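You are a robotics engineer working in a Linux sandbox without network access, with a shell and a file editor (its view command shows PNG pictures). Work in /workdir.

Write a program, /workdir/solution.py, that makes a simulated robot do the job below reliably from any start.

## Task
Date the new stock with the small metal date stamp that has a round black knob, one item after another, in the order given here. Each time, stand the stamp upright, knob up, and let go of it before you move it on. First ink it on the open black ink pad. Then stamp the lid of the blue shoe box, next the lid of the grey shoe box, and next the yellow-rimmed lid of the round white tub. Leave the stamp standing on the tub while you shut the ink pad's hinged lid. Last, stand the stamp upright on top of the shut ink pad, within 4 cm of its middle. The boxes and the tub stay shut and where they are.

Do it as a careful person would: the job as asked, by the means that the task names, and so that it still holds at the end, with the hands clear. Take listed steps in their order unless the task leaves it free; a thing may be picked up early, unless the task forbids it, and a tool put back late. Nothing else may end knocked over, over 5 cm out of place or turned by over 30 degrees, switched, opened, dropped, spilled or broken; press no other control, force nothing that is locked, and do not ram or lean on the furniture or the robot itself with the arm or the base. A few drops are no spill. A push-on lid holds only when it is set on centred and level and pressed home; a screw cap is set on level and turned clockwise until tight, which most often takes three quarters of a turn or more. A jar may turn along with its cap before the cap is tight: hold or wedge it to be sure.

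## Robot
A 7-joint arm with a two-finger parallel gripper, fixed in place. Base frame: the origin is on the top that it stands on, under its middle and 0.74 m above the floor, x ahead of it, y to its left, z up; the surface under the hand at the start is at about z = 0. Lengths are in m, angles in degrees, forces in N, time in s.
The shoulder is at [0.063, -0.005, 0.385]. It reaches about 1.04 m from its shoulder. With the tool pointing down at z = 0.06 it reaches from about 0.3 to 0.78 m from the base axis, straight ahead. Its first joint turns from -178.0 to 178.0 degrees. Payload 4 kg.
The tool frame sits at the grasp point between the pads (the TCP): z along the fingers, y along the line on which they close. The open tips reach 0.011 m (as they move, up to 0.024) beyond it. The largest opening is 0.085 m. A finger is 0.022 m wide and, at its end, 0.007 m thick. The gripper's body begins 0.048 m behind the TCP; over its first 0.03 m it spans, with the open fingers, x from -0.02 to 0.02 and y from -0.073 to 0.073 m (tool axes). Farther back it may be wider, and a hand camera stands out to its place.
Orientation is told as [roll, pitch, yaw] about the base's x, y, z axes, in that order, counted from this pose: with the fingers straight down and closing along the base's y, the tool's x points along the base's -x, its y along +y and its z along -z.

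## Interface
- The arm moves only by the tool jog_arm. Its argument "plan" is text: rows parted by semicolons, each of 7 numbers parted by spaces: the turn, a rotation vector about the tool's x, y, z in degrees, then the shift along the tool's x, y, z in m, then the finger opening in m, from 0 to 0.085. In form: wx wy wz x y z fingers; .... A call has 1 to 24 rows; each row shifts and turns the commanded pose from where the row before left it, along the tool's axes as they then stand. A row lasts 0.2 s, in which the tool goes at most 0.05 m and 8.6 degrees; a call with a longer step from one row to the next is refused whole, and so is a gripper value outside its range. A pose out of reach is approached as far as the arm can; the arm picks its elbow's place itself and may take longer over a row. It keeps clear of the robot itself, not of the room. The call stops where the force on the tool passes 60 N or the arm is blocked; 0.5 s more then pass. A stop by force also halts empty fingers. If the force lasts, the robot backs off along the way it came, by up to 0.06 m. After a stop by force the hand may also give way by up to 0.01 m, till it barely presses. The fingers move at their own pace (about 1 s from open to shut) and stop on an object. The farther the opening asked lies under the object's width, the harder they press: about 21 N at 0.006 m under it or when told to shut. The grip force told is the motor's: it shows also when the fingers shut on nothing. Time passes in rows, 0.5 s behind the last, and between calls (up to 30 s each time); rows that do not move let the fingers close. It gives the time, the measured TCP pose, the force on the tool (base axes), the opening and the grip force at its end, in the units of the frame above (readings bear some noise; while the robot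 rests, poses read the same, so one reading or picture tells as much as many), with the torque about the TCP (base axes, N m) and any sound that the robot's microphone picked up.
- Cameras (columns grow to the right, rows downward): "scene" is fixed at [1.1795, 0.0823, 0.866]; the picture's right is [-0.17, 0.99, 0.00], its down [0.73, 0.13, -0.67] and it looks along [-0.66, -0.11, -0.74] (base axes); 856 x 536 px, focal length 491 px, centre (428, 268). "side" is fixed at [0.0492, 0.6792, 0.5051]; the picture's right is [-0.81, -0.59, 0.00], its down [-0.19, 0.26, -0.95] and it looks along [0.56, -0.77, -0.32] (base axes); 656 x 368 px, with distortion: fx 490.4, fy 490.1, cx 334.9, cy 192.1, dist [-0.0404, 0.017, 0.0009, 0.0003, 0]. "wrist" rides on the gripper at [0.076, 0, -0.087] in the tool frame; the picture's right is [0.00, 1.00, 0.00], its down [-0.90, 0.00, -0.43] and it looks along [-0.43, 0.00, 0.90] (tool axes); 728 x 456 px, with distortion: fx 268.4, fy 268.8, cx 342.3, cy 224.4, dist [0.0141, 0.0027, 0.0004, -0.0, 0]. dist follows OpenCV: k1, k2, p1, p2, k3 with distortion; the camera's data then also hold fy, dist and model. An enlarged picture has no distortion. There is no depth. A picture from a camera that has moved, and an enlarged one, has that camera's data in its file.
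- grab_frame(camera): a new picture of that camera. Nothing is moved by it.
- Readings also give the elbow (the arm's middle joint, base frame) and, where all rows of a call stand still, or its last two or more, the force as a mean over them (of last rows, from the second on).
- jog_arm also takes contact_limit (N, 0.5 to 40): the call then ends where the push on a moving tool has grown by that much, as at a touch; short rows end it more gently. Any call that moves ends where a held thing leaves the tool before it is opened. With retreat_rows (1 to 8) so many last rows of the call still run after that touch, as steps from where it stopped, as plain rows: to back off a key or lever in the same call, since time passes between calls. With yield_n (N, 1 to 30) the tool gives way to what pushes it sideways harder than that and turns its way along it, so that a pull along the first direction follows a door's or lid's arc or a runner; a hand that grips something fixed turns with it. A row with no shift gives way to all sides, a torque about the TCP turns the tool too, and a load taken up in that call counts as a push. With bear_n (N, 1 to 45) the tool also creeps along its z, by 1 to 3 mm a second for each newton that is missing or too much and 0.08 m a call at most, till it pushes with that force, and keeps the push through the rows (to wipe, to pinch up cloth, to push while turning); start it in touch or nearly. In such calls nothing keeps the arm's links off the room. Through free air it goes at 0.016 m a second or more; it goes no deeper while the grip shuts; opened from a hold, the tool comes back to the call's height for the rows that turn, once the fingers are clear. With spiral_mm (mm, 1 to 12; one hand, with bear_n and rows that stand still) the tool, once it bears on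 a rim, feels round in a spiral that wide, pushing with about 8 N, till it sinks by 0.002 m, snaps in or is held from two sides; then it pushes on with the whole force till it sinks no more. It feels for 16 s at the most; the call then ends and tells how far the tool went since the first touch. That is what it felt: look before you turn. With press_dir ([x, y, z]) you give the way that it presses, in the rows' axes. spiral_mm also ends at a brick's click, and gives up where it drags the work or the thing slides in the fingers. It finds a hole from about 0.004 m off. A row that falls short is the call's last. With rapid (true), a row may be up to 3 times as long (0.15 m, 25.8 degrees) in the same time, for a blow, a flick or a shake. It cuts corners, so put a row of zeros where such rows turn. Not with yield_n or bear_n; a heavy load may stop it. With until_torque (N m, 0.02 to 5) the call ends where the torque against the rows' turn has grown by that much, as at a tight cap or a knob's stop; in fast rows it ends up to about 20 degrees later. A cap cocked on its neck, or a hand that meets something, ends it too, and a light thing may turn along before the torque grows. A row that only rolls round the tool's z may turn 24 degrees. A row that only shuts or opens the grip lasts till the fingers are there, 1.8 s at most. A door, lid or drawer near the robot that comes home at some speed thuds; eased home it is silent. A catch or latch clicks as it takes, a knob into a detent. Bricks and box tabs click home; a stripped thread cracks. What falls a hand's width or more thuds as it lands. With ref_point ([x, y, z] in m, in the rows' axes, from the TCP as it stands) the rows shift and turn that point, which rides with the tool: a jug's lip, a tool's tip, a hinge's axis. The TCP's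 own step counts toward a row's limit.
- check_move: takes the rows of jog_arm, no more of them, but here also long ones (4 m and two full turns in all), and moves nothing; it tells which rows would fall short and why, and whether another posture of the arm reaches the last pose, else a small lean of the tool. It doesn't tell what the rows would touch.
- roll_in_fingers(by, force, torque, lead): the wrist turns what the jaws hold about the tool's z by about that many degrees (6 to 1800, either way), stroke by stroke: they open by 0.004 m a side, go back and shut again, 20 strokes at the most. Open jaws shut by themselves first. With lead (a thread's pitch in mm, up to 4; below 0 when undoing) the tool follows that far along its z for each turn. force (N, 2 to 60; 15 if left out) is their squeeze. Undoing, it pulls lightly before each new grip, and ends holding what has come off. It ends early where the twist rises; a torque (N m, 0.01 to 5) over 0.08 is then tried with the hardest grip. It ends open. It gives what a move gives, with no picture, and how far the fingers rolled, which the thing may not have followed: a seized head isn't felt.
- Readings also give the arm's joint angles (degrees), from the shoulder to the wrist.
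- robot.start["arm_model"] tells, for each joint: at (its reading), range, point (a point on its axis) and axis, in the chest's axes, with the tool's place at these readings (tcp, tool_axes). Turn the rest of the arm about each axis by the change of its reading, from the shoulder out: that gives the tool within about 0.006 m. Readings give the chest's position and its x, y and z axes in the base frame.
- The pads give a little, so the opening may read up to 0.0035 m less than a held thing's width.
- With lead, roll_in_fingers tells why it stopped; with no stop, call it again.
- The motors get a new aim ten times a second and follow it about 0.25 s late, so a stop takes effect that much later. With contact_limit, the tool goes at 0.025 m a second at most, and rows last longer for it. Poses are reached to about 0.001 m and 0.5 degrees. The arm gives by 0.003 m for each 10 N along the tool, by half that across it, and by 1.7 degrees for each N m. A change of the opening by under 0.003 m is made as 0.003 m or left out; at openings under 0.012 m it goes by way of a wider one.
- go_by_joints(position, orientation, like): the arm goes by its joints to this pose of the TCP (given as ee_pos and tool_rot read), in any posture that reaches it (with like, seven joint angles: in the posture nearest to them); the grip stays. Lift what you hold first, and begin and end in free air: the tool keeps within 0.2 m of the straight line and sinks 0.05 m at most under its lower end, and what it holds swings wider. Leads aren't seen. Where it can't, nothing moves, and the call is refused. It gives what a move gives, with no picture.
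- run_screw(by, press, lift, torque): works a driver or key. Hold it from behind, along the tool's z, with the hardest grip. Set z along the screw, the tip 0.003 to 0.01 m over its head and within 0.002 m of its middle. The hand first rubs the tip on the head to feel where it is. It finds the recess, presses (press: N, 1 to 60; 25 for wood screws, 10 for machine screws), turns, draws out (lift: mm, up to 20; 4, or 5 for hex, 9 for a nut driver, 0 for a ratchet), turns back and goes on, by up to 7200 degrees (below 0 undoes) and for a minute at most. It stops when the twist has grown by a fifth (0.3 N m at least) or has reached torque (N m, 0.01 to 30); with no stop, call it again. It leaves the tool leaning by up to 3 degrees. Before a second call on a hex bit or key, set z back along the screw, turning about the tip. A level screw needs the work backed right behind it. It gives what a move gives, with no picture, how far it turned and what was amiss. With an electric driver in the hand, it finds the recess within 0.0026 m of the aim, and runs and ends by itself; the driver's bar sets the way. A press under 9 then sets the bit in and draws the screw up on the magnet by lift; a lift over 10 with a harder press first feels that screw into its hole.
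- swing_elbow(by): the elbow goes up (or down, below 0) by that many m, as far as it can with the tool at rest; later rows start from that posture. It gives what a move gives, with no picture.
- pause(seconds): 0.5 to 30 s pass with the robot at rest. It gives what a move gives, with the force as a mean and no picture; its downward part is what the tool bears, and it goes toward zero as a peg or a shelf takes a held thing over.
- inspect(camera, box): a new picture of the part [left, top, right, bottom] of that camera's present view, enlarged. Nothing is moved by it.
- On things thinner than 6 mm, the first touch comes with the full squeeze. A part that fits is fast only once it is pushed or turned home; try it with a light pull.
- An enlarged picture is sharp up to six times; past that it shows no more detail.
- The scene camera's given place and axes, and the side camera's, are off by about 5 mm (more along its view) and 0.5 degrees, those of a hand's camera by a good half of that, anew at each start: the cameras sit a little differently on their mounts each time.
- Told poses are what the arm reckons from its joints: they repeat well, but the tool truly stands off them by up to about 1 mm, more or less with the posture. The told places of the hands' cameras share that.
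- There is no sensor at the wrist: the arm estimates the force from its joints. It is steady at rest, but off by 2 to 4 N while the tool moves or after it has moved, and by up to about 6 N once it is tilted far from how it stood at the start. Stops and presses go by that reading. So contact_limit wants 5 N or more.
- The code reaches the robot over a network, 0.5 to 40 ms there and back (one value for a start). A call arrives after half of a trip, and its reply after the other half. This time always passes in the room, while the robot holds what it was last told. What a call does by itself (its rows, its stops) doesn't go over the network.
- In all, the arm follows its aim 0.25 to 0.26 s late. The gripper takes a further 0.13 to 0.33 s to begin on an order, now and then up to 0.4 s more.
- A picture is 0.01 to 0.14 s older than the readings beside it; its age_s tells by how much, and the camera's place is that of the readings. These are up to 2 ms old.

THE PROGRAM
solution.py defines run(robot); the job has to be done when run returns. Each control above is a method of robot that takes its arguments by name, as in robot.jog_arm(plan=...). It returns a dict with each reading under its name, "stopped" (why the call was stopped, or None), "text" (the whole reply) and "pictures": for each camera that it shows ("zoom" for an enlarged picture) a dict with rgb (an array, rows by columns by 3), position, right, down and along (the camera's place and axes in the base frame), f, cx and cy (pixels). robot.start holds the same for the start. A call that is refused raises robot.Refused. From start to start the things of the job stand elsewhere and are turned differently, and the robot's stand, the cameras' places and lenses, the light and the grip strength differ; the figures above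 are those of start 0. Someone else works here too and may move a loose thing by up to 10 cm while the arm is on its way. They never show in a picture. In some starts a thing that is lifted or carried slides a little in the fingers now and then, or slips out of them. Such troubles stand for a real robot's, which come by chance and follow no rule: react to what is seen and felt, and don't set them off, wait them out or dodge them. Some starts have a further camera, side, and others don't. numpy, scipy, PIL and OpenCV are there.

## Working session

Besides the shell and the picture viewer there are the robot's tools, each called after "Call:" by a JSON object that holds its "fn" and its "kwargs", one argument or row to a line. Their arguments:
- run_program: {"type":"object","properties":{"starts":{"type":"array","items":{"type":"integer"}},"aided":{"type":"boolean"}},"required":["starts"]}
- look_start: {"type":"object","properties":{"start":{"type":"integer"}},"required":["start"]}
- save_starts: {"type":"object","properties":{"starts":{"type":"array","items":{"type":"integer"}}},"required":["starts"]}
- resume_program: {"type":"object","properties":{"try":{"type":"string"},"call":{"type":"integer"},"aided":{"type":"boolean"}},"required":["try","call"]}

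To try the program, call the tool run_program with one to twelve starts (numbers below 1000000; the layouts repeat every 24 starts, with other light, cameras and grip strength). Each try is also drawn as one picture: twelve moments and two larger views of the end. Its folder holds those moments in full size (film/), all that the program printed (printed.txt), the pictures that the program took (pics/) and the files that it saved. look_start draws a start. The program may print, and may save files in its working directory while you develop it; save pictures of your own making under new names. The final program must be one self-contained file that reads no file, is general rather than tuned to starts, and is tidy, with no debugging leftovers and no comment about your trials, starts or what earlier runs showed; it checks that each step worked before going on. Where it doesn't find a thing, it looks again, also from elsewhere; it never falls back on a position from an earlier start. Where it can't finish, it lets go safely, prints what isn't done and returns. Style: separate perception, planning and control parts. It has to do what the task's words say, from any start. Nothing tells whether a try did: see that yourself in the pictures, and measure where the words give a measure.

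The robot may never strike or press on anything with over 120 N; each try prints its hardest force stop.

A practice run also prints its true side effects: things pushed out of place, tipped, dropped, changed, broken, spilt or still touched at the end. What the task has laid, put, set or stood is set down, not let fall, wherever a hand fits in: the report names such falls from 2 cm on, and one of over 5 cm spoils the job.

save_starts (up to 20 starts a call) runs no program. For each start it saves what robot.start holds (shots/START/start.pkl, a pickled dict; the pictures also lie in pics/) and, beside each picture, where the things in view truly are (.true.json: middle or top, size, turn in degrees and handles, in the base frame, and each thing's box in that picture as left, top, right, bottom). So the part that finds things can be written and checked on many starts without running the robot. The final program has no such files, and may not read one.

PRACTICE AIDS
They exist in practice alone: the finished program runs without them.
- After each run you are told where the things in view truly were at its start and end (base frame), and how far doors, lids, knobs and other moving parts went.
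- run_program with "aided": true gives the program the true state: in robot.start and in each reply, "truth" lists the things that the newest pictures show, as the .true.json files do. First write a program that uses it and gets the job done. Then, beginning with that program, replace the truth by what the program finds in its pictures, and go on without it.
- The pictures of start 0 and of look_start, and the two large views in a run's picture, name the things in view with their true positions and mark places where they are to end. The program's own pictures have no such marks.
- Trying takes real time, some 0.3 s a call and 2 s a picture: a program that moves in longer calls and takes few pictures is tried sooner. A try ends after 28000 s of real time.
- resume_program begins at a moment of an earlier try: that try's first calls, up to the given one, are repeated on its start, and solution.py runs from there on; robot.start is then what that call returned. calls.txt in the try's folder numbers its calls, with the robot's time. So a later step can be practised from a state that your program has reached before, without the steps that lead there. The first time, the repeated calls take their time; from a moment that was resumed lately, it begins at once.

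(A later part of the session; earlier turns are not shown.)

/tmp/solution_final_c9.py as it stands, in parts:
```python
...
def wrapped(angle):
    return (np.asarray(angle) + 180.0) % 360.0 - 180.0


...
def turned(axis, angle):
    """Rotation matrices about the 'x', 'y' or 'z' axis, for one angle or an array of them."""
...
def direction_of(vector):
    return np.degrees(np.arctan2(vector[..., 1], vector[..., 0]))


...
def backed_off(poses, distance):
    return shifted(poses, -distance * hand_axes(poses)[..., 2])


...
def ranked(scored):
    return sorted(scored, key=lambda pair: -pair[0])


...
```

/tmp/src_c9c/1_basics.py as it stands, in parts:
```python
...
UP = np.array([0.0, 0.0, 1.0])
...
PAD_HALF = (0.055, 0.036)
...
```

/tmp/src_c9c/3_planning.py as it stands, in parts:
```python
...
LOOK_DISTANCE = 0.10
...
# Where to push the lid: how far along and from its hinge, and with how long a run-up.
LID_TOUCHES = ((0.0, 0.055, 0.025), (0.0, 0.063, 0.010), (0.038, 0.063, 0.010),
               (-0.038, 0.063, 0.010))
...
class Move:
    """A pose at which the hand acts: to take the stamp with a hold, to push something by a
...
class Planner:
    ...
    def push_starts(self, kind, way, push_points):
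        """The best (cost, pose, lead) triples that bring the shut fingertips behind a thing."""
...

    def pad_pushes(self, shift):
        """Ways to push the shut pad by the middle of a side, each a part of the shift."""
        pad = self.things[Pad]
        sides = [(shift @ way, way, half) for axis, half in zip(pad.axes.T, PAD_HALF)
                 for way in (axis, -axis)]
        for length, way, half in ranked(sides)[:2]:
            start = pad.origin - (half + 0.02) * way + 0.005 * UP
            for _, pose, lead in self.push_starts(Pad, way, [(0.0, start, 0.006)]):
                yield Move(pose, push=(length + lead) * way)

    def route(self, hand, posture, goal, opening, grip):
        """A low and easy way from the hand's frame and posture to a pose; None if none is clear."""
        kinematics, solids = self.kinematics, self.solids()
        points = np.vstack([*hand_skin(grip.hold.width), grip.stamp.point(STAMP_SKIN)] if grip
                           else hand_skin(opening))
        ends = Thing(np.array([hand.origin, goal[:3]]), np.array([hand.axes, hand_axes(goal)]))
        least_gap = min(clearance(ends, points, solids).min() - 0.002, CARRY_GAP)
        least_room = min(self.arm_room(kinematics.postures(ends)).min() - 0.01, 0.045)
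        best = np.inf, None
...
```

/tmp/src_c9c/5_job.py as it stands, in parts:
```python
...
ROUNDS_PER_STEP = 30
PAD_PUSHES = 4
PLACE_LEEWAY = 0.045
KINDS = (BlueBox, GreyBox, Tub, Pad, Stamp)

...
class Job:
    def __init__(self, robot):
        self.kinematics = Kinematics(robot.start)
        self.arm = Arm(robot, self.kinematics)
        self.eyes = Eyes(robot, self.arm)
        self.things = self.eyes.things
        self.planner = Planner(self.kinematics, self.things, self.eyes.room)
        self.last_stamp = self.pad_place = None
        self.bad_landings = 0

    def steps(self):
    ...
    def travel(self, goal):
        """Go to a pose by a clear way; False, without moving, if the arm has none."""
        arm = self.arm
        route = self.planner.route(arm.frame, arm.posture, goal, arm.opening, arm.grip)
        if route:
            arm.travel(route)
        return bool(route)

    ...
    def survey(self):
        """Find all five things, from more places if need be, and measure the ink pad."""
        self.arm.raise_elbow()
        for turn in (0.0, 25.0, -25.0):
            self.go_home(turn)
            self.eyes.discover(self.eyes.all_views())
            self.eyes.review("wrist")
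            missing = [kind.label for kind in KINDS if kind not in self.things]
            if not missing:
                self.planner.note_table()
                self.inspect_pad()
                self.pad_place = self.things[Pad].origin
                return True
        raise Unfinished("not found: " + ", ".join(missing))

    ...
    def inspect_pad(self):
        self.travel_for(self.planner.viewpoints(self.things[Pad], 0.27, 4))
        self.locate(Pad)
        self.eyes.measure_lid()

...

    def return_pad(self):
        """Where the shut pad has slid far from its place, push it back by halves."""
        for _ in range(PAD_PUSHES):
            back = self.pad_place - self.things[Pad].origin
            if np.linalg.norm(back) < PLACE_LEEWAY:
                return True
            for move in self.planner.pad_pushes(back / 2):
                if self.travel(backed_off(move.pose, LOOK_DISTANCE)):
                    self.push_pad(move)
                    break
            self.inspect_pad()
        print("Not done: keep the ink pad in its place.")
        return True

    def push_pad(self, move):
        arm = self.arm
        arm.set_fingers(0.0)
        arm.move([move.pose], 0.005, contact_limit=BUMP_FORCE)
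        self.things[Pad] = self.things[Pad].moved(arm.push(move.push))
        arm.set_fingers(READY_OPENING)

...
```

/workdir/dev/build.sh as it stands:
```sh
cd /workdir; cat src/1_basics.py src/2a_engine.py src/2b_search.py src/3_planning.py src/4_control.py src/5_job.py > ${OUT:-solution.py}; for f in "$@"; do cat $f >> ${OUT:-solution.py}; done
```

Call:
{"fn": "resume_program", "kwargs": {
  "try": "055_start313",
  "call": 116,
  "aided": true
}}

```text
start 313: the program ran to its end; ended at 203 s after 2 calls; force stops 0; side effects: none; picture: runs/061_start313/film.png
truly, at the start (base frame, m): date stamp middle [0.367, -0.021, 0.041], turned 172.0 degrees; ink pad middle [0.459, 0.209, 0.007], turned 116.0 degrees; box lid middle [0.82, -0.277, 0.102], turned -180.0 degrees; box lid middle [0.4, -0.277, 0.102], turned -180.0 degrees; lid middle [0.677, -0.047, 0.106], turned 155.0 degrees; ink pad lid middle [0.41, 0.185, 0.04], turned to 110.1 degrees (shut 0.0, open 180.0); soda crystals tub middle [0.677, -0.047, 0.054], turned 155.0 degrees
truly, at the end (base frame, m): date stamp middle [0.676, -0.049, 0.151], turned -16.0 degrees; ink pad middle [0.459, 0.209, 0.007], turned 116.0 degrees; box lid middle [0.82, -0.277, 0.102], turned -180.0 degrees; box lid middle [0.4, -0.277, 0.102], turned 180.0 degrees; lid middle [0.677, -0.047, 0.106], turned 155.0 degrees; ink pad lid middle [0.436, 0.198, 0.043], turned to 63.3 degrees (shut 0.0, open 180.0); soda crystals tub middle [0.677, -0.047, 0.054], turned 155.0 degrees
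truly, parts that move: ink pad lid turns from 0 (shut) to 180 (open) degrees: 110.1 at the start, 63.3 to 110.1 on the way, 63.3 at the end
203.1 [0.4387, 0.1903, 0.0853] [0.3, -0.8, -0.6] [0.459, 0.209, 0.007] 116.0 0 63.3 clock: 203.1
ee_pos: [0.4387, 0.1903, 0.0853]
tool_rot: [0.0, 19.9, -72.2]
contact_force: [0.3, -0.8, -0.6]
ft_torque: [0.13, 0.14, 0.11]
opening: 0.0
gripper_force: 19.3
joint angles: [12.0, 47.3, -0.3, 112.0, -42.6, 29.7, 134.6]
elbow: [0.3641, 0.0589, 0.6702]
joints allow a turn about the tool's
```

```bash
cd /workdir && ls -d runs/*start54; cat dev/resume54.py | head -40; cat dev/tap.py | head -60; cat dev/lidtest.py | head -30
```

```text
runs/028_start54
runs/029_start54
runs/030_start54
runs/031_start54
runs/032_start54
runs/033_start54
runs/034_start54
runs/035_start54
runs/036_start54
runs/037_start54
runs/038_start54
runs/040_start54


MODEL={'at': [51.46, 16.09, -3.29, 86.81, 0.95, 77.2, 125.17], 'range': [[-175.0, 175.0], [-126.0, 126.0], [-175.0, 175.0], [2.0, 145.0], [-175.0, 175.0], [-117.0, 117.0], [-175.0, 175.0]], 'point': [[0.06, 0.0, -0.1283], [0.0642, -0.0033, 0.0], [0.1055, 0.0383, 0.2022], [0.1366, 0.0876, 0.4044], [0.2485, 0.2574, 0.3581], [0.3078, 0.3419, 0.3345], [0.3076, 0.3418, 0.167]], 'axis': [[0.0, 0.0, 1.0], [-0.7822, 0.623, 0.0], [-0.1727, -0.2168, -0.9608], [-0.8153, 0.5788, 0.0159], [-0.5614, -0.797, 0.2228], [-0.8175, 0.5759, -0.0002], [0.0006, 0.0012, 1.0]], 'slides': [False, False, False, False, False, False, False], 'tcp': [0.3075, 0.3416, 0.025], 'tool_axes': [[-1.0, -0.0001, 0.0006], [-0.0001, 1.0, -0.0012], [-0.0006, -0.0012, -1.0]]}
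_run0=run
def run(robot):
    class R:
        def __getattr__(s,n): return getattr(robot,n)
    r=R(); st=dict(robot.jog_arm(plan='0 0 0 0 0 0 0.085')); st['arm_model']=MODEL; st['pictures']={c:robot.grab_frame(camera=c)['pictures'][c] for c in('scene','side','wrist')}; r.start=st
    old=Job.steps
    def steps(self):
        def fake():
            self.things[Pad]=Pad(np.array([.467,.233,0]),turned('z',172.),0.); self.things[Stamp]=Stamp(np.array([.672,.186,.111]),turned('z',152.))
            self.things.update({Tub:Tub(np.array([.673,.187,0])),BlueBox:BlueBox(np.array([.82,-.047,0])),GreyBox:GreyBox(np.array([.4,-.047,0]))})
            self.survey(); self.pad_place=np.array([.52,.215,0]); return True
        return [('fake',fake)]+old(self)[5:]
    Job.steps=steps
    _run0(r)


import pickle, time
class Tap:
    """dev wrapper: logs calls and truth"""
    def __init__(s,robot):
        s.robot=robot; s.start=robot.start; s.Refused=robot.Refused; s.n=0; s.known={}; s.last=robot.start; s.f=open('log.txt','w'); s.t0=time.process_time(); s.pics=0
        s.note(robot.start,'start')
    def log(s,*a): print(*a,file=s.f,flush=True)
    def note(s,r,name):
        if 'ee_pos' in r: s.last=r
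        for t in r.get('truth',[]):
            key=t['name']
            if key=='box lid':
                old=[k for k in s.known if k.startswith('box') and np.linalg.norm(np.subtract(s.known[k]['centre'],t['centre']))<0.2]
                key=old[0] if old else 'box%d'%sum(k.startswith('box') for k in s.known)
            elif key not in('date stamp','ink pad','ink pad lid','lid'): continue
            if key in s.known and key!='date stamp' and key!='ink pad lid' and np.linalg.norm(np.subtract(s.known[key]['centre'],t['centre']))>0.003:
                for out in(print,s.log): out('MOVED',s.last['clock'],key,s.known[key]['centre'],t['centre'],s.known[key].get('yaw'),t.get('yaw'))
            s.known[key]=t
        if r.get('pictures'):
            s.pics+=1
            pics={k:dict(v,rgb=cv2.imencode('.jpg',v['rgb'],[1,97])[1]) for k,v in r['pictures'].items()}
            pickle.dump(dict(tag=name,pictures=pics,known=dict(s.known),reading={k:v for k,v in s.last.items() if k not in('pictures','truth')}),open('rec%03d.pkl'%s.n,'wb'))
    def __getattr__(s,name):
        f=getattr(s.robot,name)
        def call(**k):
            try: r=f(**k)
            except s.Refused as e: s.log('   REFUSED',name,str(e)[:300]); raise
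            s.n+=1; s.note(r,name)
            if name=='check_move':
                if 'short' in r['text']: s.log('  ',s.n,'chk',r['text'][:170])
            elif 'ee_pos' in r:
                extra=[l for l in r['text'].split('\n') if l.split(':')[0] not in('clock','ee_pos','tool_rot','contact_force','ft_torque','opening','gripper_force','joint angles','elbow','chest position','chest axes','mean force',"joints allow a turn about the tool's z of")]
                s.log('  ',s.n,name[:3],r['clock'],r['ee_pos'],r['tool_rot'],r['opening'],np.round(r['joint angles']).astype(int).tolist(),np.round(r['contact_force']).astype(int).tolist(),r['stopped'] or '',str(extra)[:260] if extra else '')
                if any(w in r['text'] for w in('leant','blocked','left the')): print('NOTE',s.n,r['clock'],str(extra)[:200])
            else: s.log('  ',s.n,name,k)
            return r
        return call
def brief(x,tap=None):
    if isinstance(x,Thing):
        out='%s(%s yaw %.0f'%(type(x).__name__,np.round(x.origin,3).tolist(),direction_of(x.axes[:,0]))
        if isinstance(x,Stamp): out+=' tilt %.0f dir %.0f'%(x.tilt,direction_of(x.axes[:,2]))
        if isinstance(x,Pad): out+=' lid %.0f'%x.lid_angle
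        keys={Stamp:['date stamp'],Pad:['ink pad'],Tub:['lid']}.get(type(x),['box0','box1'])
        ts=[tap.known[k] for k in keys if k in tap.known] if tap else []
        if ts:
            c=x.point([0,0,.0405]) if isinstance(x,Stamp) else x.origin
            t=min(ts,key=lambda t:np.linalg.norm(c[:2]-t['centre'][:2]))
            out+=' ERR %s tyaw %s'%(np.round((c-t['centre'])*1000)[:3 if isinstance(x,Stamp) else 2].astype(int).tolist(),t.get('yaw'))
            if isinstance(x,Stamp): out+=' ttilt %s'%t.get('tilt')
            if isinstance(x,Pad) and 'ink pad lid' in tap.known: out+=' tlid %s'%tap.known['ink pad lid']['now']
        return out+')'
    if isinstance(x,np.ndarray): return str(np.round(x,3).tolist()) if x.size<8 else 'array%s'%(x.shape,)
    if isinstance(x,(list,tuple)): return '['+', '.join(brief(y,tap) for y in x[:5])+']'
    if isinstance(x,float): return '%.3f'%x
    if isinstance(x,type): return x.__name__
    if isinstance(x,Move): return 'Move(%s %s %s)'%(brief(x.pose),x.hold or brief(x.push),x.on_target)
    if isinstance(x,(bool,int,str,type(None),np.bool_)): return str(x)
    return '..'

def _steps(self):
    n=int(abs(self.arm.robot.start['pictures']['scene']['position'][0])*1e6); mode=MODES[n%len(MODES)]; print('   mode',mode)
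    old=Planner.lid_ways
    def ways(pl,hand):
        global BANKS
        if mode=='rim' and pl.things[Pad].lid_angle>100: ms=pl.lid_lifts(pl.things[Pad].lid_angle-20)
        elif mode=='rim': ms=old(pl,hand)
        else:
            BANKS=np.array(mode[1],float); ms=pl.lid_sweeps(hand,*LID_TOUCHES[mode[0]])
        for m in ms:
            print('   way',np.round(m.path[0],2).tolist(),m.pull_to,'lid %.0f'%pl.things[Pad].lid_angle); yield m
    Planner.lid_ways=ways
    return [('survey',self.survey),('lid',self.shut_pad)]
Job.steps=_steps
ROUNDS_PER_STEP=4
MODES=[(1,[0]),(2,[0]),(3,[0]),(2,[-40,40]),(3,[-20,20]),(1,[-40,40]),'rim','rim']
```

```bash
cd /workdir && for d in runs/0{29,30,31,32,33,34,35,36,37,38}_start54; do echo == $d; head -c 900 $d/printed.txt; done 2>/dev/null | cut -c1-220 | head -70
```

```text
== runs/029_start54
NOTE 19 31.9 ['stopped: the held thing left the tool; the commanded pose is now the measured one']
SETBACK 19 31.9 travel_for the stamp has left the fingers
calls 181 pics 49 clock 283.5 cpu 43 {'take_stamp': 7, 'put_stamp': 7, 'push': 0, 'find': 1, 'shut_pad': 2, 'go_home': 1}
== runs/030_start54
{'clock': 153.0, 'ee_pos': [0.4942, 0.1285, 0.0744], 'tool_rot': [-0.5, 10.3, -104.7], 'contact_force': [0.2, -0.9, -0.4], 'opening': 0.0, 'stopped': None}
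scene ink pad [0.52, 0.215, 0.007] 164.0 None
scene ink pad lid [0.505, 0.163, 0.04] None 110.2
side ink pad [0.52, 0.215, 0.007] 164.0 None
side ink pad lid [0.505, 0.163, 0.04] None 110.2
wrist ink pad [0.52, 0.215, 0.007] 164.0 None
wrist ink pad lid [0.505, 0.163, 0.04] None 110.2
== runs/031_start54
{'clock': 161.4, 'ee_pos': [0.5228, 0.2284, 0.0465], 'tool_rot': [0.1, 9.9, -105.1], 'contact_force': [1.0, -0.5, 1.8], 'opening': 0.0, 'stopped': None}
scene ink pad [0.467, 0.233, 0.007] 172.0 None
scene ink pad lid [0.467, 0.232, 0.019] None 9.4
side ink pad [0.467, 0.233, 0.007] 172.0 None
side ink pad lid [0.467, 0.232, 0.019] None 9.4
wrist ink pad [0.467, 0.233, 0.007] 172.0 None
wrist ink pad lid [0.467, 0.232, 0.019] None 9.4
== runs/032_start54
{'clock': 157.3, 'ee_pos': [0.5123, 0.1869, 0.0863], 'tool_rot': [0.1, 9.9, -105.1], 'contact_force': [0.8, -0.6, -0.2], 'opening': 0.0, 'stopped': None}
scene ink pad [0.467, 0.233, 0.007] 172.0 None
scene ink pad lid [0.463, 0.204, 0.044] None 69.6
side ink pad [0.467, 0.233, 0.007] 172.0 None
side ink pad lid [0.463, 0.204, 0.044] None 69.6
wrist ink pad [0.467, 0.233, 0.007] 172.0 None
wrist ink pad lid [0.463, 0.204, 0.044] None 69.6
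== runs/033_start54
0 154.1 [0.4977, 0.1375, 0.075] [0.5, -1.4, -0.3] [0.469, 0.23, 0.007] 174.0 111.4
2 155.3 [0.4999, 0.1439, 0.0775] [0.8, 0.4, 0.1] [0.466, 0.231, 0.007] 175.0 111.4
4 156.4 [0.5018, 0.1502, 0.0802] [0.4, -1.2, -0.4] [0.466, 0.231, 0.007] 175.0 106.2
6 157.6 [0.5035, 0.1556, 0.0834] [-0.3, 0.1, -0.1] [0.466, 0.231, 0.007] 175.0 101.4
8 158.7 [0.5047, 0.1614, 0.0852] [0.2, -0.4, 0.5] [0.466, 0.231, 0.007] 175.0 95.7
10 159.8 [0.5069, 0.1677, 0.0861] [0.0, -0.4, -0.2] [0.466, 0.231, 0.007] 175.0 89.0
12 161.0 [0.5085, 0.1734, 0.0874] [1.3, -0.2, 1.2] [0.466, 0.231, 0.007] 175.0 83.7
14 162.1 [0.5106, 0.1804, 0.0871] [-0.5, 0.3, 0.0] [0.466, 0.231, 0.007] 175.0 76.4
16 163.3 [0.512, 0.1868, 0.0866] [-0.2, -1.2, 1.1] [0.466, 0.231, 0.007] 175.0 70.3
18 164.4 [0.5145, 0.1941, 0.084] [-0.1, -1.2, 0.1] [0.466, 0.231, 0.007] 175.0 62.4
20 165.6 [0.5156, 0.1991, 0.0816] [0.5, -0.1, 1.1] [0.466, 0== runs/034_start54
0 153.9 [0.494, 0.1283, 0.0785] [0.3, 0.1, 0.0] [0.52, 0.215, 0.007] 164.0 110.2
1 154.9 [0.4937, 0.127, 0.0827] [-0.2, -0.5, 0.7] [0.52, 0.215, 0.007] 164.0 110.2
2 155.8 [0.4938, 0.1266, 0.087] [1.3, 0.1, 0.2] [0.52, 0.215, 0.007] 164.0 110.2
3 156.8 [0.4939, 0.1258, 0.0907] [0.6, 1.0, -1.1] [0.52, 0.215, 0.007] 164.0 110.2
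4 157.7 [0.4935, 0.1248, 0.0943] [1.1, -0.1, 0.3] [0.52, 0.215, 0.007] 164.0 110.2
5 158.6 [0.4932, 0.1248, 0.0985] [0.6, 0.5, 1.9] [0.52, 0.215, 0.007] 164.0 110.2
== runs/035_start54
0 153.9 [0.4951, 0.1303, 0.0744] [0.1, 0.3, 0.6] gap to pad as it stood 0.0096 [0.52, 0.215, 0.007] 164.0 110.2
1 154.9 [0.4952, 0.1324, 0.0743] [-0.4, -0.6, 1.3] gap to pad as it stood 0.0077 [0.52, 0.215, 0.007] 164.0 110.2
2 155.8 [0.496, 0.1345, 0.0753] [0.1, -0.4, -0.3] gap to pad as it stood 0.0053 [0.52, 0.215, 0.007] 164.0 110.2
3 156.8 [0.4962, 0.136, 0.0737] [0.3, 0.1, -0.4] gap to pad as it stood 0.0044 [0.466, 0.231, 0.007] 173.0 111.7
4 157.7 [0.4971, 0.1385, 0.075] [-0.4, -0.3, 0.8] gap to pad as it stood 0.0015 [0.466, 0.231, 0.007] 173.0 111.7
5 158.7 [0.4971, 0.1404, 0.0738] [-0.4, -0.2, 1.3] gap to pad as it stood 0.0002 [0.466, 0.231, 0.007] 173.0 111.7
6 159.6 [0.4981, 0.1413, 0.075] [0.3, -0.9, 0.4] gap to pad as it stood -0.0013 [0.466, 0.231, 0.007] 173.0 111.7
== runs/036_start54
176.6 [0.466, 0.231, 0.007] 173.0 -0.0
== runs/037_start54
start 169.2 [0.5228, 0.228, 0.1197] [0.2, -0.7, 0.4] None [0.467, 0.233, 0.007] 172.0 -0.0
Traceback (most recent call last):
  File "solution.py", line 2116, in run
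    arm.move([shifted(p,.03*UP)]); arm.touch_down(.045,.002); say('down')
                                   ~~~~~~~~~~~~~~^^^^^^^^^^^
  File "solution.py", line 1754, in touch_down
    self.aim = shifted(self.pose, -depth * UP)
                       ^^^^^^^^^
  File "solution.py", line 1666, in pose
```

```bash
cd /workdir && bash dev/build.sh && md5sum solution.py; grep -H MOVED runs/*/printed.txt | cut -c1-170 | head -40; grep -n "^class Pad" -A45 src/1_basics.py; grep -n "def wrapped\|def direction_of" -A4 src/1_basics.py; cat dev/padback.py; grep -n "TOUCH_FORCE\s*=\|BUMP_FORCE\s*=\|PAD_HALF\s*=" src/*.py
```

```text
41f37106d0a00cc2393eb62816cd4c6d  solution.py
runs/004_start12/printed.txt:MOVED 33.7 box1 [0.441, -0.27, 0.102] [0.447, -0.271, 0.102] 180.0 -179.0
runs/012_start1/printed.txt:MOVED 38.9 ink pad [0.459, 0.209, 0.007] [0.455, 0.207, 0.007] 116.0 116.0
runs/012_start6/printed.txt:MOVED 36.4 box1 [0.4, -0.047, 0.102] [0.4, -0.051, 0.102] 180.0 179.0
runs/013_start19/printed.txt:MOVED 135.7 box1 [0.4, -0.175, 0.102] [0.397, -0.175, 0.102] 180.0 180.0
runs/013_start6/printed.txt:MOVED 555.5 ink pad [0.52, 0.215, 0.007] [0.519, 0.21, 0.007] 164.0 160.0
runs/014_start0/printed.txt:MOVED 26.6 ink pad [0.565, 0.048, 0.007] [0.556, -0.002, 0.007] -113.0 -100.0
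runs/014_start0/printed.txt:MOVED 31.1 ink pad [0.556, -0.002, 0.007] [0.559, -0.002, 0.007] -100.0 -102.0
runs/014_start3/printed.txt:MOVED 30.4 ink pad [0.454, -0.007, 0.007] [0.456, -0.011, 0.007] -152.0 -153.0
runs/014_start6/printed.txt:MOVED 30.1 ink pad [0.52, 0.215, 0.007] [0.519, 0.211, 0.007] 164.0 164.0
runs/014_start9/printed.txt:MOVED 35.7 ink pad [0.645, 0.058, 0.007] [0.649, 0.057, 0.007] -102.0 -103.0
runs/015_start15/printed.txt:MOVED 254.7 box0 [0.82, -0.136, 0.102] [0.819, -0.14, 0.102] 180.0 -179.0
runs/015_start15/printed.txt:MOVED 538.3 ink pad [0.667, 0.107, 0.007] [0.666, 0.11, 0.007] 86.0 83.0
runs/015_start2/printed.txt:MOVED 521.8 ink pad [0.438, 0.468, 0.007] [0.437, 0.465, 0.007] -167.0 -167.0
runs/018_start9/printed.txt:MOVED 179.3 box0 [0.82, -0.128, 0.102] [0.82, -0.131, 0.102] 180.0 -180.0
runs/019_start3/printed.txt:MOVED 327.6 box0 [0.77, -0.271, 0.102] [0.774, -0.27, 0.102] 180.0 179.0
runs/019_start9/printed.txt:MOVED 114.6 ink pad [0.645, 0.058, 0.007] [0.648, 0.055, 0.007] -102.0 -99.0
runs/021_start19/printed.txt:MOVED 116.9 box1 [0.4, -0.175, 0.102] [0.394, -0.176, 0.102] 180.0 179.0
runs/021_start19/printed.txt:MOVED 319.8 ink pad [0.559, 0.024, 0.007] [0.558, 0.028, 0.007] 118.0 121.0
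runs/039_start12/printed.txt:MOVED 64.6 ink pad [0.455, -0.035, 0.007] [0.488, -0.034, 0.007] -88.0 -89.0
runs/039_start2/printed.txt:MOVED 77.6 ink pad [0.438, 0.469, 0.007] [0.485, 0.479, 0.007] -167.0 -168.0
runs/039_start23/printed.txt:MOVED 67.8 ink pad [0.59, 0.54, 0.007] [0.559, 0.525, 0.007] -152.0 -152.0
runs/039_start5/printed.txt:MOVED 68.9 ink pad [0.846, 0.073, 0.007] [0.81, 0.054, 0.007] 26.0 26.0
runs/039_start6/printed.txt:MOVED 69.5 ink pad [0.52, 0.215, 0.007] [0.449, 0.229, 0.007] 164.0 163.0
runs/039_start7/printed.txt:MOVED 61.1 ink pad [0.552, 0.07, 0.007] [0.55, 0.038, 0.007] -3.0 -2.0
runs/040_start54/printed.txt:MOVED 197.4 ink pad [0.467, 0.233, 0.007] [0.494, 0.229, 0.007] 172.0 172.0
runs/053_start16/printed.txt:MOVED 59.0 box0 [0.888, -0.22, 0.102] [0.887, -0.225, 0.102] 180.0 -178.0
runs/053_start16/printed.txt:MOVED 290.2 box0 [0.887, -0.227, 0.102] [0.891, -0.225, 0.102] -178.0 -178.0
runs/053_start21/printed.txt:MOVED 382.6 box0 [0.276, -0.169, 0.102] [0.286, -0.172, 0.102] 91.0 88.0
runs/054_start21/printed.txt:MOVED 516.4 ink pad [0.473, 0.093, 0.007] [0.464, 0.089, 0.007] 133.0 162.0
runs/054_start21/printed.txt:MOVED 593.6 ink pad [0.464, 0.089, 0.007] [0.482, 0.097, 0.025] 161.0 148.0
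runs/054_start21/printed.txt:MOVED 594.9 ink pad [0.482, 0.097, 0.025] [0.477, 0.097, 0.007] 148.0 150.0
runs/054_start21/printed.txt:MOVED 681.8 ink pad [0.477, 0.097, 0.007] [0.481, 0.1, 0.007] 150.0 148.0
runs/054_start21/printed.txt:MOVED 1023.8 ink pad [0.481, 0.1, 0.007] [0.495, 0.106, 0.007] 148.0 159.0
runs/054_start21/printed.txt:MOVED 1023.8 box0 [0.285, -0.172, 0.102] [0.29, -0.18, 0.102] 88.0 85.0
304:class Pad(Target):
305-    """The ink pad, hinged along its +y edge; `lid_angle` is 0 when it is shut."""
306-    lid_angle: float = 0.0
307-    label = "ink pad"
308-    face = (0.032, 0.024)
309-
310-    @property
311-    def shut(self):
312-        return self.lid_angle < 15.0
313-
314-    @property
315-    def top(self):
316-        return PAD_TRAY_TOP + LID_THICKNESS if self.shut else PAD_FELT_TOP
317-
318-    @property
319-    def leeway(self):
320-        return 0.012 if self.shut else 0.004
321-
322-    def lid(self):
323-        """The lid's frame: on the hinge, -y toward its free edge, z out of its outer face."""
324-        return Thing(self.point(PAD_HINGE), self.axes @ turned("x", -self.lid_angle))
325-
326-    def solids(self):
327-        length, width = PAD_HALF
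328-        return [self.block((-length, -width, 0.0), (length, width, PAD_FELT_TOP)),
329-                self.lid().block((-length, -2 * width, 0.0), (length, 0.0, LID_THICKNESS))]
330-
331-
332-class Stamp(Thing):
333-    label = "stamp"
334-
335-    @property
336-    def knob(self):
337-        return self.point(KNOB_HEIGHT * UP)
338-
339-    @property
340-    def body(self):
341-        return self.point(np.mean(STAMP_BODY, axis=0))
342-
343-    @property
344-    def tilt(self):
345-        return float(np.degrees(np.arccos(np.clip(self.axes[2, 2], -1.0, 1.0))))
346-
347-    @property
348-    def upright(self):
349-        return self.tilt < 6.0
55:def wrapped(angle):
56-    return (np.asarray(angle) + 180.0) % 360.0 - 180.0
57-
58-
59-def unit(vectors):
--
75:def direction_of(vector):
76-    return np.degrees(np.arctan2(vector[..., 1], vector[..., 0]))
77-
78-
79-def level_distance(first, second):

def _steps(self):
    def fake():
        pad=self.things[Pad]; rng=np.random.default_rng(int(abs(pad.origin[0])*1e3))
        while True:
            s=turned('z',rng.uniform(0,360))[:,0]*rng.uniform(.05,.09)
            pts=pad.moved(s).point(corners((-.055,-.036,.01),(.055,.036,.02)))
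            if gaps(pts,self.planner.solids(Pad)).min()>.009 and depth_within(self.planner.table_points,pad.origin+s)>.02: break
        self.pad_place=pad.origin+s; print('want',s.round(3),'pad yaw %.0f'%direction_of(pad.axes[:,0])); return True
    return [('survey',self.survey),('shut',self.shut_pad),('fake',fake),('back',self.return_pad)]
Job.steps=_steps
def extra_traces(trace,tap):
    f=Job.push_pad
    def ip(self,m):
        print('   push',brief(m)); f(self,m)
    Job.push_pad=ip
src/1_basics.py:31:PAD_HALF = (0.055, 0.036)
src/4_control.py:6:TOUCH_FORCE = 7.0
src/4_control.py:7:BUMP_FORCE = 13.0
```

```bash
cd /workdir && cp -r src /tmp/src_c10a && python3 - <<'E'
import re
p='src/5_job.py'; s=open(p).read()
s=s.replace("PAD_PUSHES = 4\nPLACE_LEEWAY = 0.045\n","PAD_PUSHES = 7\nPLACE_LEEWAY = 0.044\nTURN_LEEWAY = 25.0\n")
s=s.replace("""        self.last_stamp = self.pad_place = None
        self.bad_landings = 0
""","""        self.last_stamp = self.first_pad = None
        self.bad_landings = self.pad_pushes = 0
""")
s=s.replace("self.pad_place = self.things[Pad].origin","self.first_pad = self.things[Pad]")
a=s.index("    def return_pad(self):"); b=s.index("    def push_pad(self, move):")
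s=s[:a]+'''    def return_pad(self):
        """Where the shut pad has slid or turned far from how it lay, push it halfway back."""
        pad, first = self.things[Pad], self.first_pad
        shift = first.origin - pad.origin
        turn = wrapped(2 * (direction_of(first.axes[:, 0]) - direction_of(pad.axes[:, 0]))) / 2
        askew = abs(turn) > TURN_LEEWAY
        if np.linalg.norm(shift) < PLACE_LEEWAY and not askew:
            return True
        if self.pad_pushes == PAD_PUSHES:
            print("Not done: keep the ink pad in its place.")
            return True
        self.pad_pushes += 1
        for move in self.planner.pad_pushes(shift / 2, turn / 2 if askew else 0.0):
            if self.travel(backed_off(move.pose, LOOK_DISTANCE)):
                self.push_pad(move)
                break
        self.inspect_pad()
        return False

'''+s[b:]
open(p,'w').write(s)
p='src/3_planning.py'; s=open(p).read()
a=s.index("    def pad_pushes(self, shift):"); b=s.index("    def route(self")
s=s[:a]+'''    def pad_pushes(self, shift, turn):
        """Ways to push the shut pad: near the end of a long side if it is to turn, or else by the
        middle of a side, each a part of the shift."""
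        pad = self.things[Pad]
        sides = [(shift @ way, way, half) for axis, half in zip(pad.axes.T, PAD_HALF)
                 for way in (axis, -axis)]
        for length, way, half in ranked(sides[2:] if turn else sides)[:2]:
            start = pad.origin - (half + 0.02) * way + 0.005 * UP
            if turn:
                start += np.sign(turn) * PAD_LEVER * np.cross(way, UP)
                length = 2 * PAD_LEVER * np.radians(abs(turn))
            for _, pose, lead in self.push_starts(Pad, way, [(0.0, start, 0.008)]):
                yield Move(pose, push=(length + lead) * way)

'''+s[b:]
s=s.replace("LID_TOUCHES = (","PAD_LEVER = 0.04\nLID_TOUCHES = (")
open(p,'w').write(s)
p='dev/padback.py'; s=open(p).read()
s=s.replace("self.pad_place=pad.origin+s; print('want',s.round(3),","t=rng.choice([-1,1])*rng.uniform(28,50); self.first_pad=replace(pad,origin=pad.origin+s,axes=turned('z',t)@pad.axes); print('want',s.round(3),'turn %.0f'%t,")
open(p,'w').write(s)
E
sed -n 1,32p src/3_planning.py; cat dev/build.sh; bash dev/build.sh dev/padback.py dev/tap.py; tail -30 solution.py
```

```text
# ======================================================================================
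# Planning
# ======================================================================================

WIDE_OPEN = 0.085
READY_OPENING = 0.052
LOOK_DISTANCE = 0.10
HOVER_HEIGHT = 0.03
STOPOVER_HOVER = 0.08
CARRY_GAP = 0.028
TIGHT_GAP = 0.002
SLACKS = (0.0, 0.003, 0.007)
LID_FAR_BACK = 128.0
LID_RAISED = 115.0
LID_NEARLY_SHUT = 7.0
RIM_OPENING = 0.020
JOINT_STRIDE = 30.0
FOLDED_ELBOW = 122.0
WIDEST_SWING = 85.0
EASY_RADIUS = 0.55
HEADINGS = np.arange(-150.0, 151.0, 10.0)
LEANS = np.arange(-60.0, 81.0, 5.0)
BANKS = np.arange(-40.0, 41.0, 20.0)
PUSH_LEANS = (-20.0, -5.0, 0.0, 5.0, 15.0, 30.0, 45.0, 60.0)
# Where to push the stamp: how far up its stem, and at what cost.
PUSHED_PARTS = ((0.025, 0.0), (0.012, 5.0), (0.040, 5.0), (KNOB_HEIGHT, 12.0))
# Where to push the lid: how far along and from its hinge, and with how long a run-up.
PAD_LEVER = 0.04
LID_TOUCHES = ((0.0, 0.055, 0.025), (0.0, 0.063, 0.010), (0.038, 0.063, 0.010),
               (-0.038, 0.063, 0.010))


cd /workdir; cat src/1_basics.py src/2a_engine.py src/2b_search.py src/3_planning.py src/4_control.py src/5_job.py > ${OUT:-solution.py}; for f in "$@"; do cat $f >> ${OUT:-solution.py}; done
    if isinstance(x,(list,tuple)): return '['+', '.join(brief(y,tap) for y in x[:5])+']'
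    if isinstance(x,float): return '%.3f'%x
    if isinstance(x,type): return x.__name__
    if isinstance(x,Move): return 'Move(%s %s %s)'%(brief(x.pose),x.hold or brief(x.push),x.on_target)
    if isinstance(x,(bool,int,str,type(None),np.bool_)): return str(x)
    return '..'
_run=run
def run(robot):
    tap=Tap(robot); count={}
    def trace(cls,name,loud=False,after=None):
        f=getattr(cls,name)
        def g(self,*a,**k):
            count[name]=count.get(name,0)+1; head='%s(%s)'%(name,', '.join(brief(x) for x in a if not callable(x) or isinstance(x,type)))
            if loud: tap.log('>>',head)
            t=time.process_time()
            try: r=f(self,*a,**k)
            except (Setback,Unfinished) as e:
                tap.log('<<',name,'RAISED',repr(e))
                if not getattr(e,'told',0): print('SETBACK',tap.n,tap.last['clock'],name,e); e.told=1
                raise
            tap.log('<<',head if not loud else name,'->',brief(r,tap),after(self) if after else '','%.1fs'%(time.process_time()-t)); return r
        setattr(cls,name,g)
    allthings=lambda s:'\n      '+'\n      '.join(brief(t,tap) for t in s.things.values())
    for n in('take_stamp','put_stamp','push_stamp','push_pad','find','examine','recover','shut_pad','inspect_pad','go_home','set_down','withdraw'): trace(Job,n,True)
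    for n in('still_there','travel_for'): trace(Job,n)
    for n in('measure','candidates','sight'): trace(Eyes,n)
    trace(Eyes,'discover',after=allthings); trace(Eyes,'review',after=allthings); trace(Eyes,'measure_lid',after=lambda s:brief(s.things[Pad],tap))
    if 'extra_traces' in globals(): extra_traces(trace,tap)
    _run(tap)
    print('calls',tap.n,'pics',tap.pics,'clock',tap.last['clock'],'cpu %.0f'%(time.process_time()-tap.t0),{k:count.get(k,0) for k in('take_stamp','put_stamp','push_stamp','find','shut_pad','go_home')})
```

```bash
cd /workdir && python3 - <<'E'
p='src/3_planning.py'; s=open(p).read()
s=s.replace("run-up.\nPAD_LEVER = 0.04\n","run-up.\n").replace("RIM_OPENING = 0.020\n","RIM_OPENING = 0.020\nPAD_LEVER = 0.04\n")
open(p,'w').write(s)
E
bash dev/build.sh dev/padback.py dev/tap.py; sed -n 14,20p src/3_planning.py
```

```text
LID_RAISED = 115.0
LID_NEARLY_SHUT = 7.0
RIM_OPENING = 0.020
PAD_LEVER = 0.04
JOINT_STRIDE = 30.0
FOLDED_ELBOW = 122.0
WIDEST_SWING = 85.0
```

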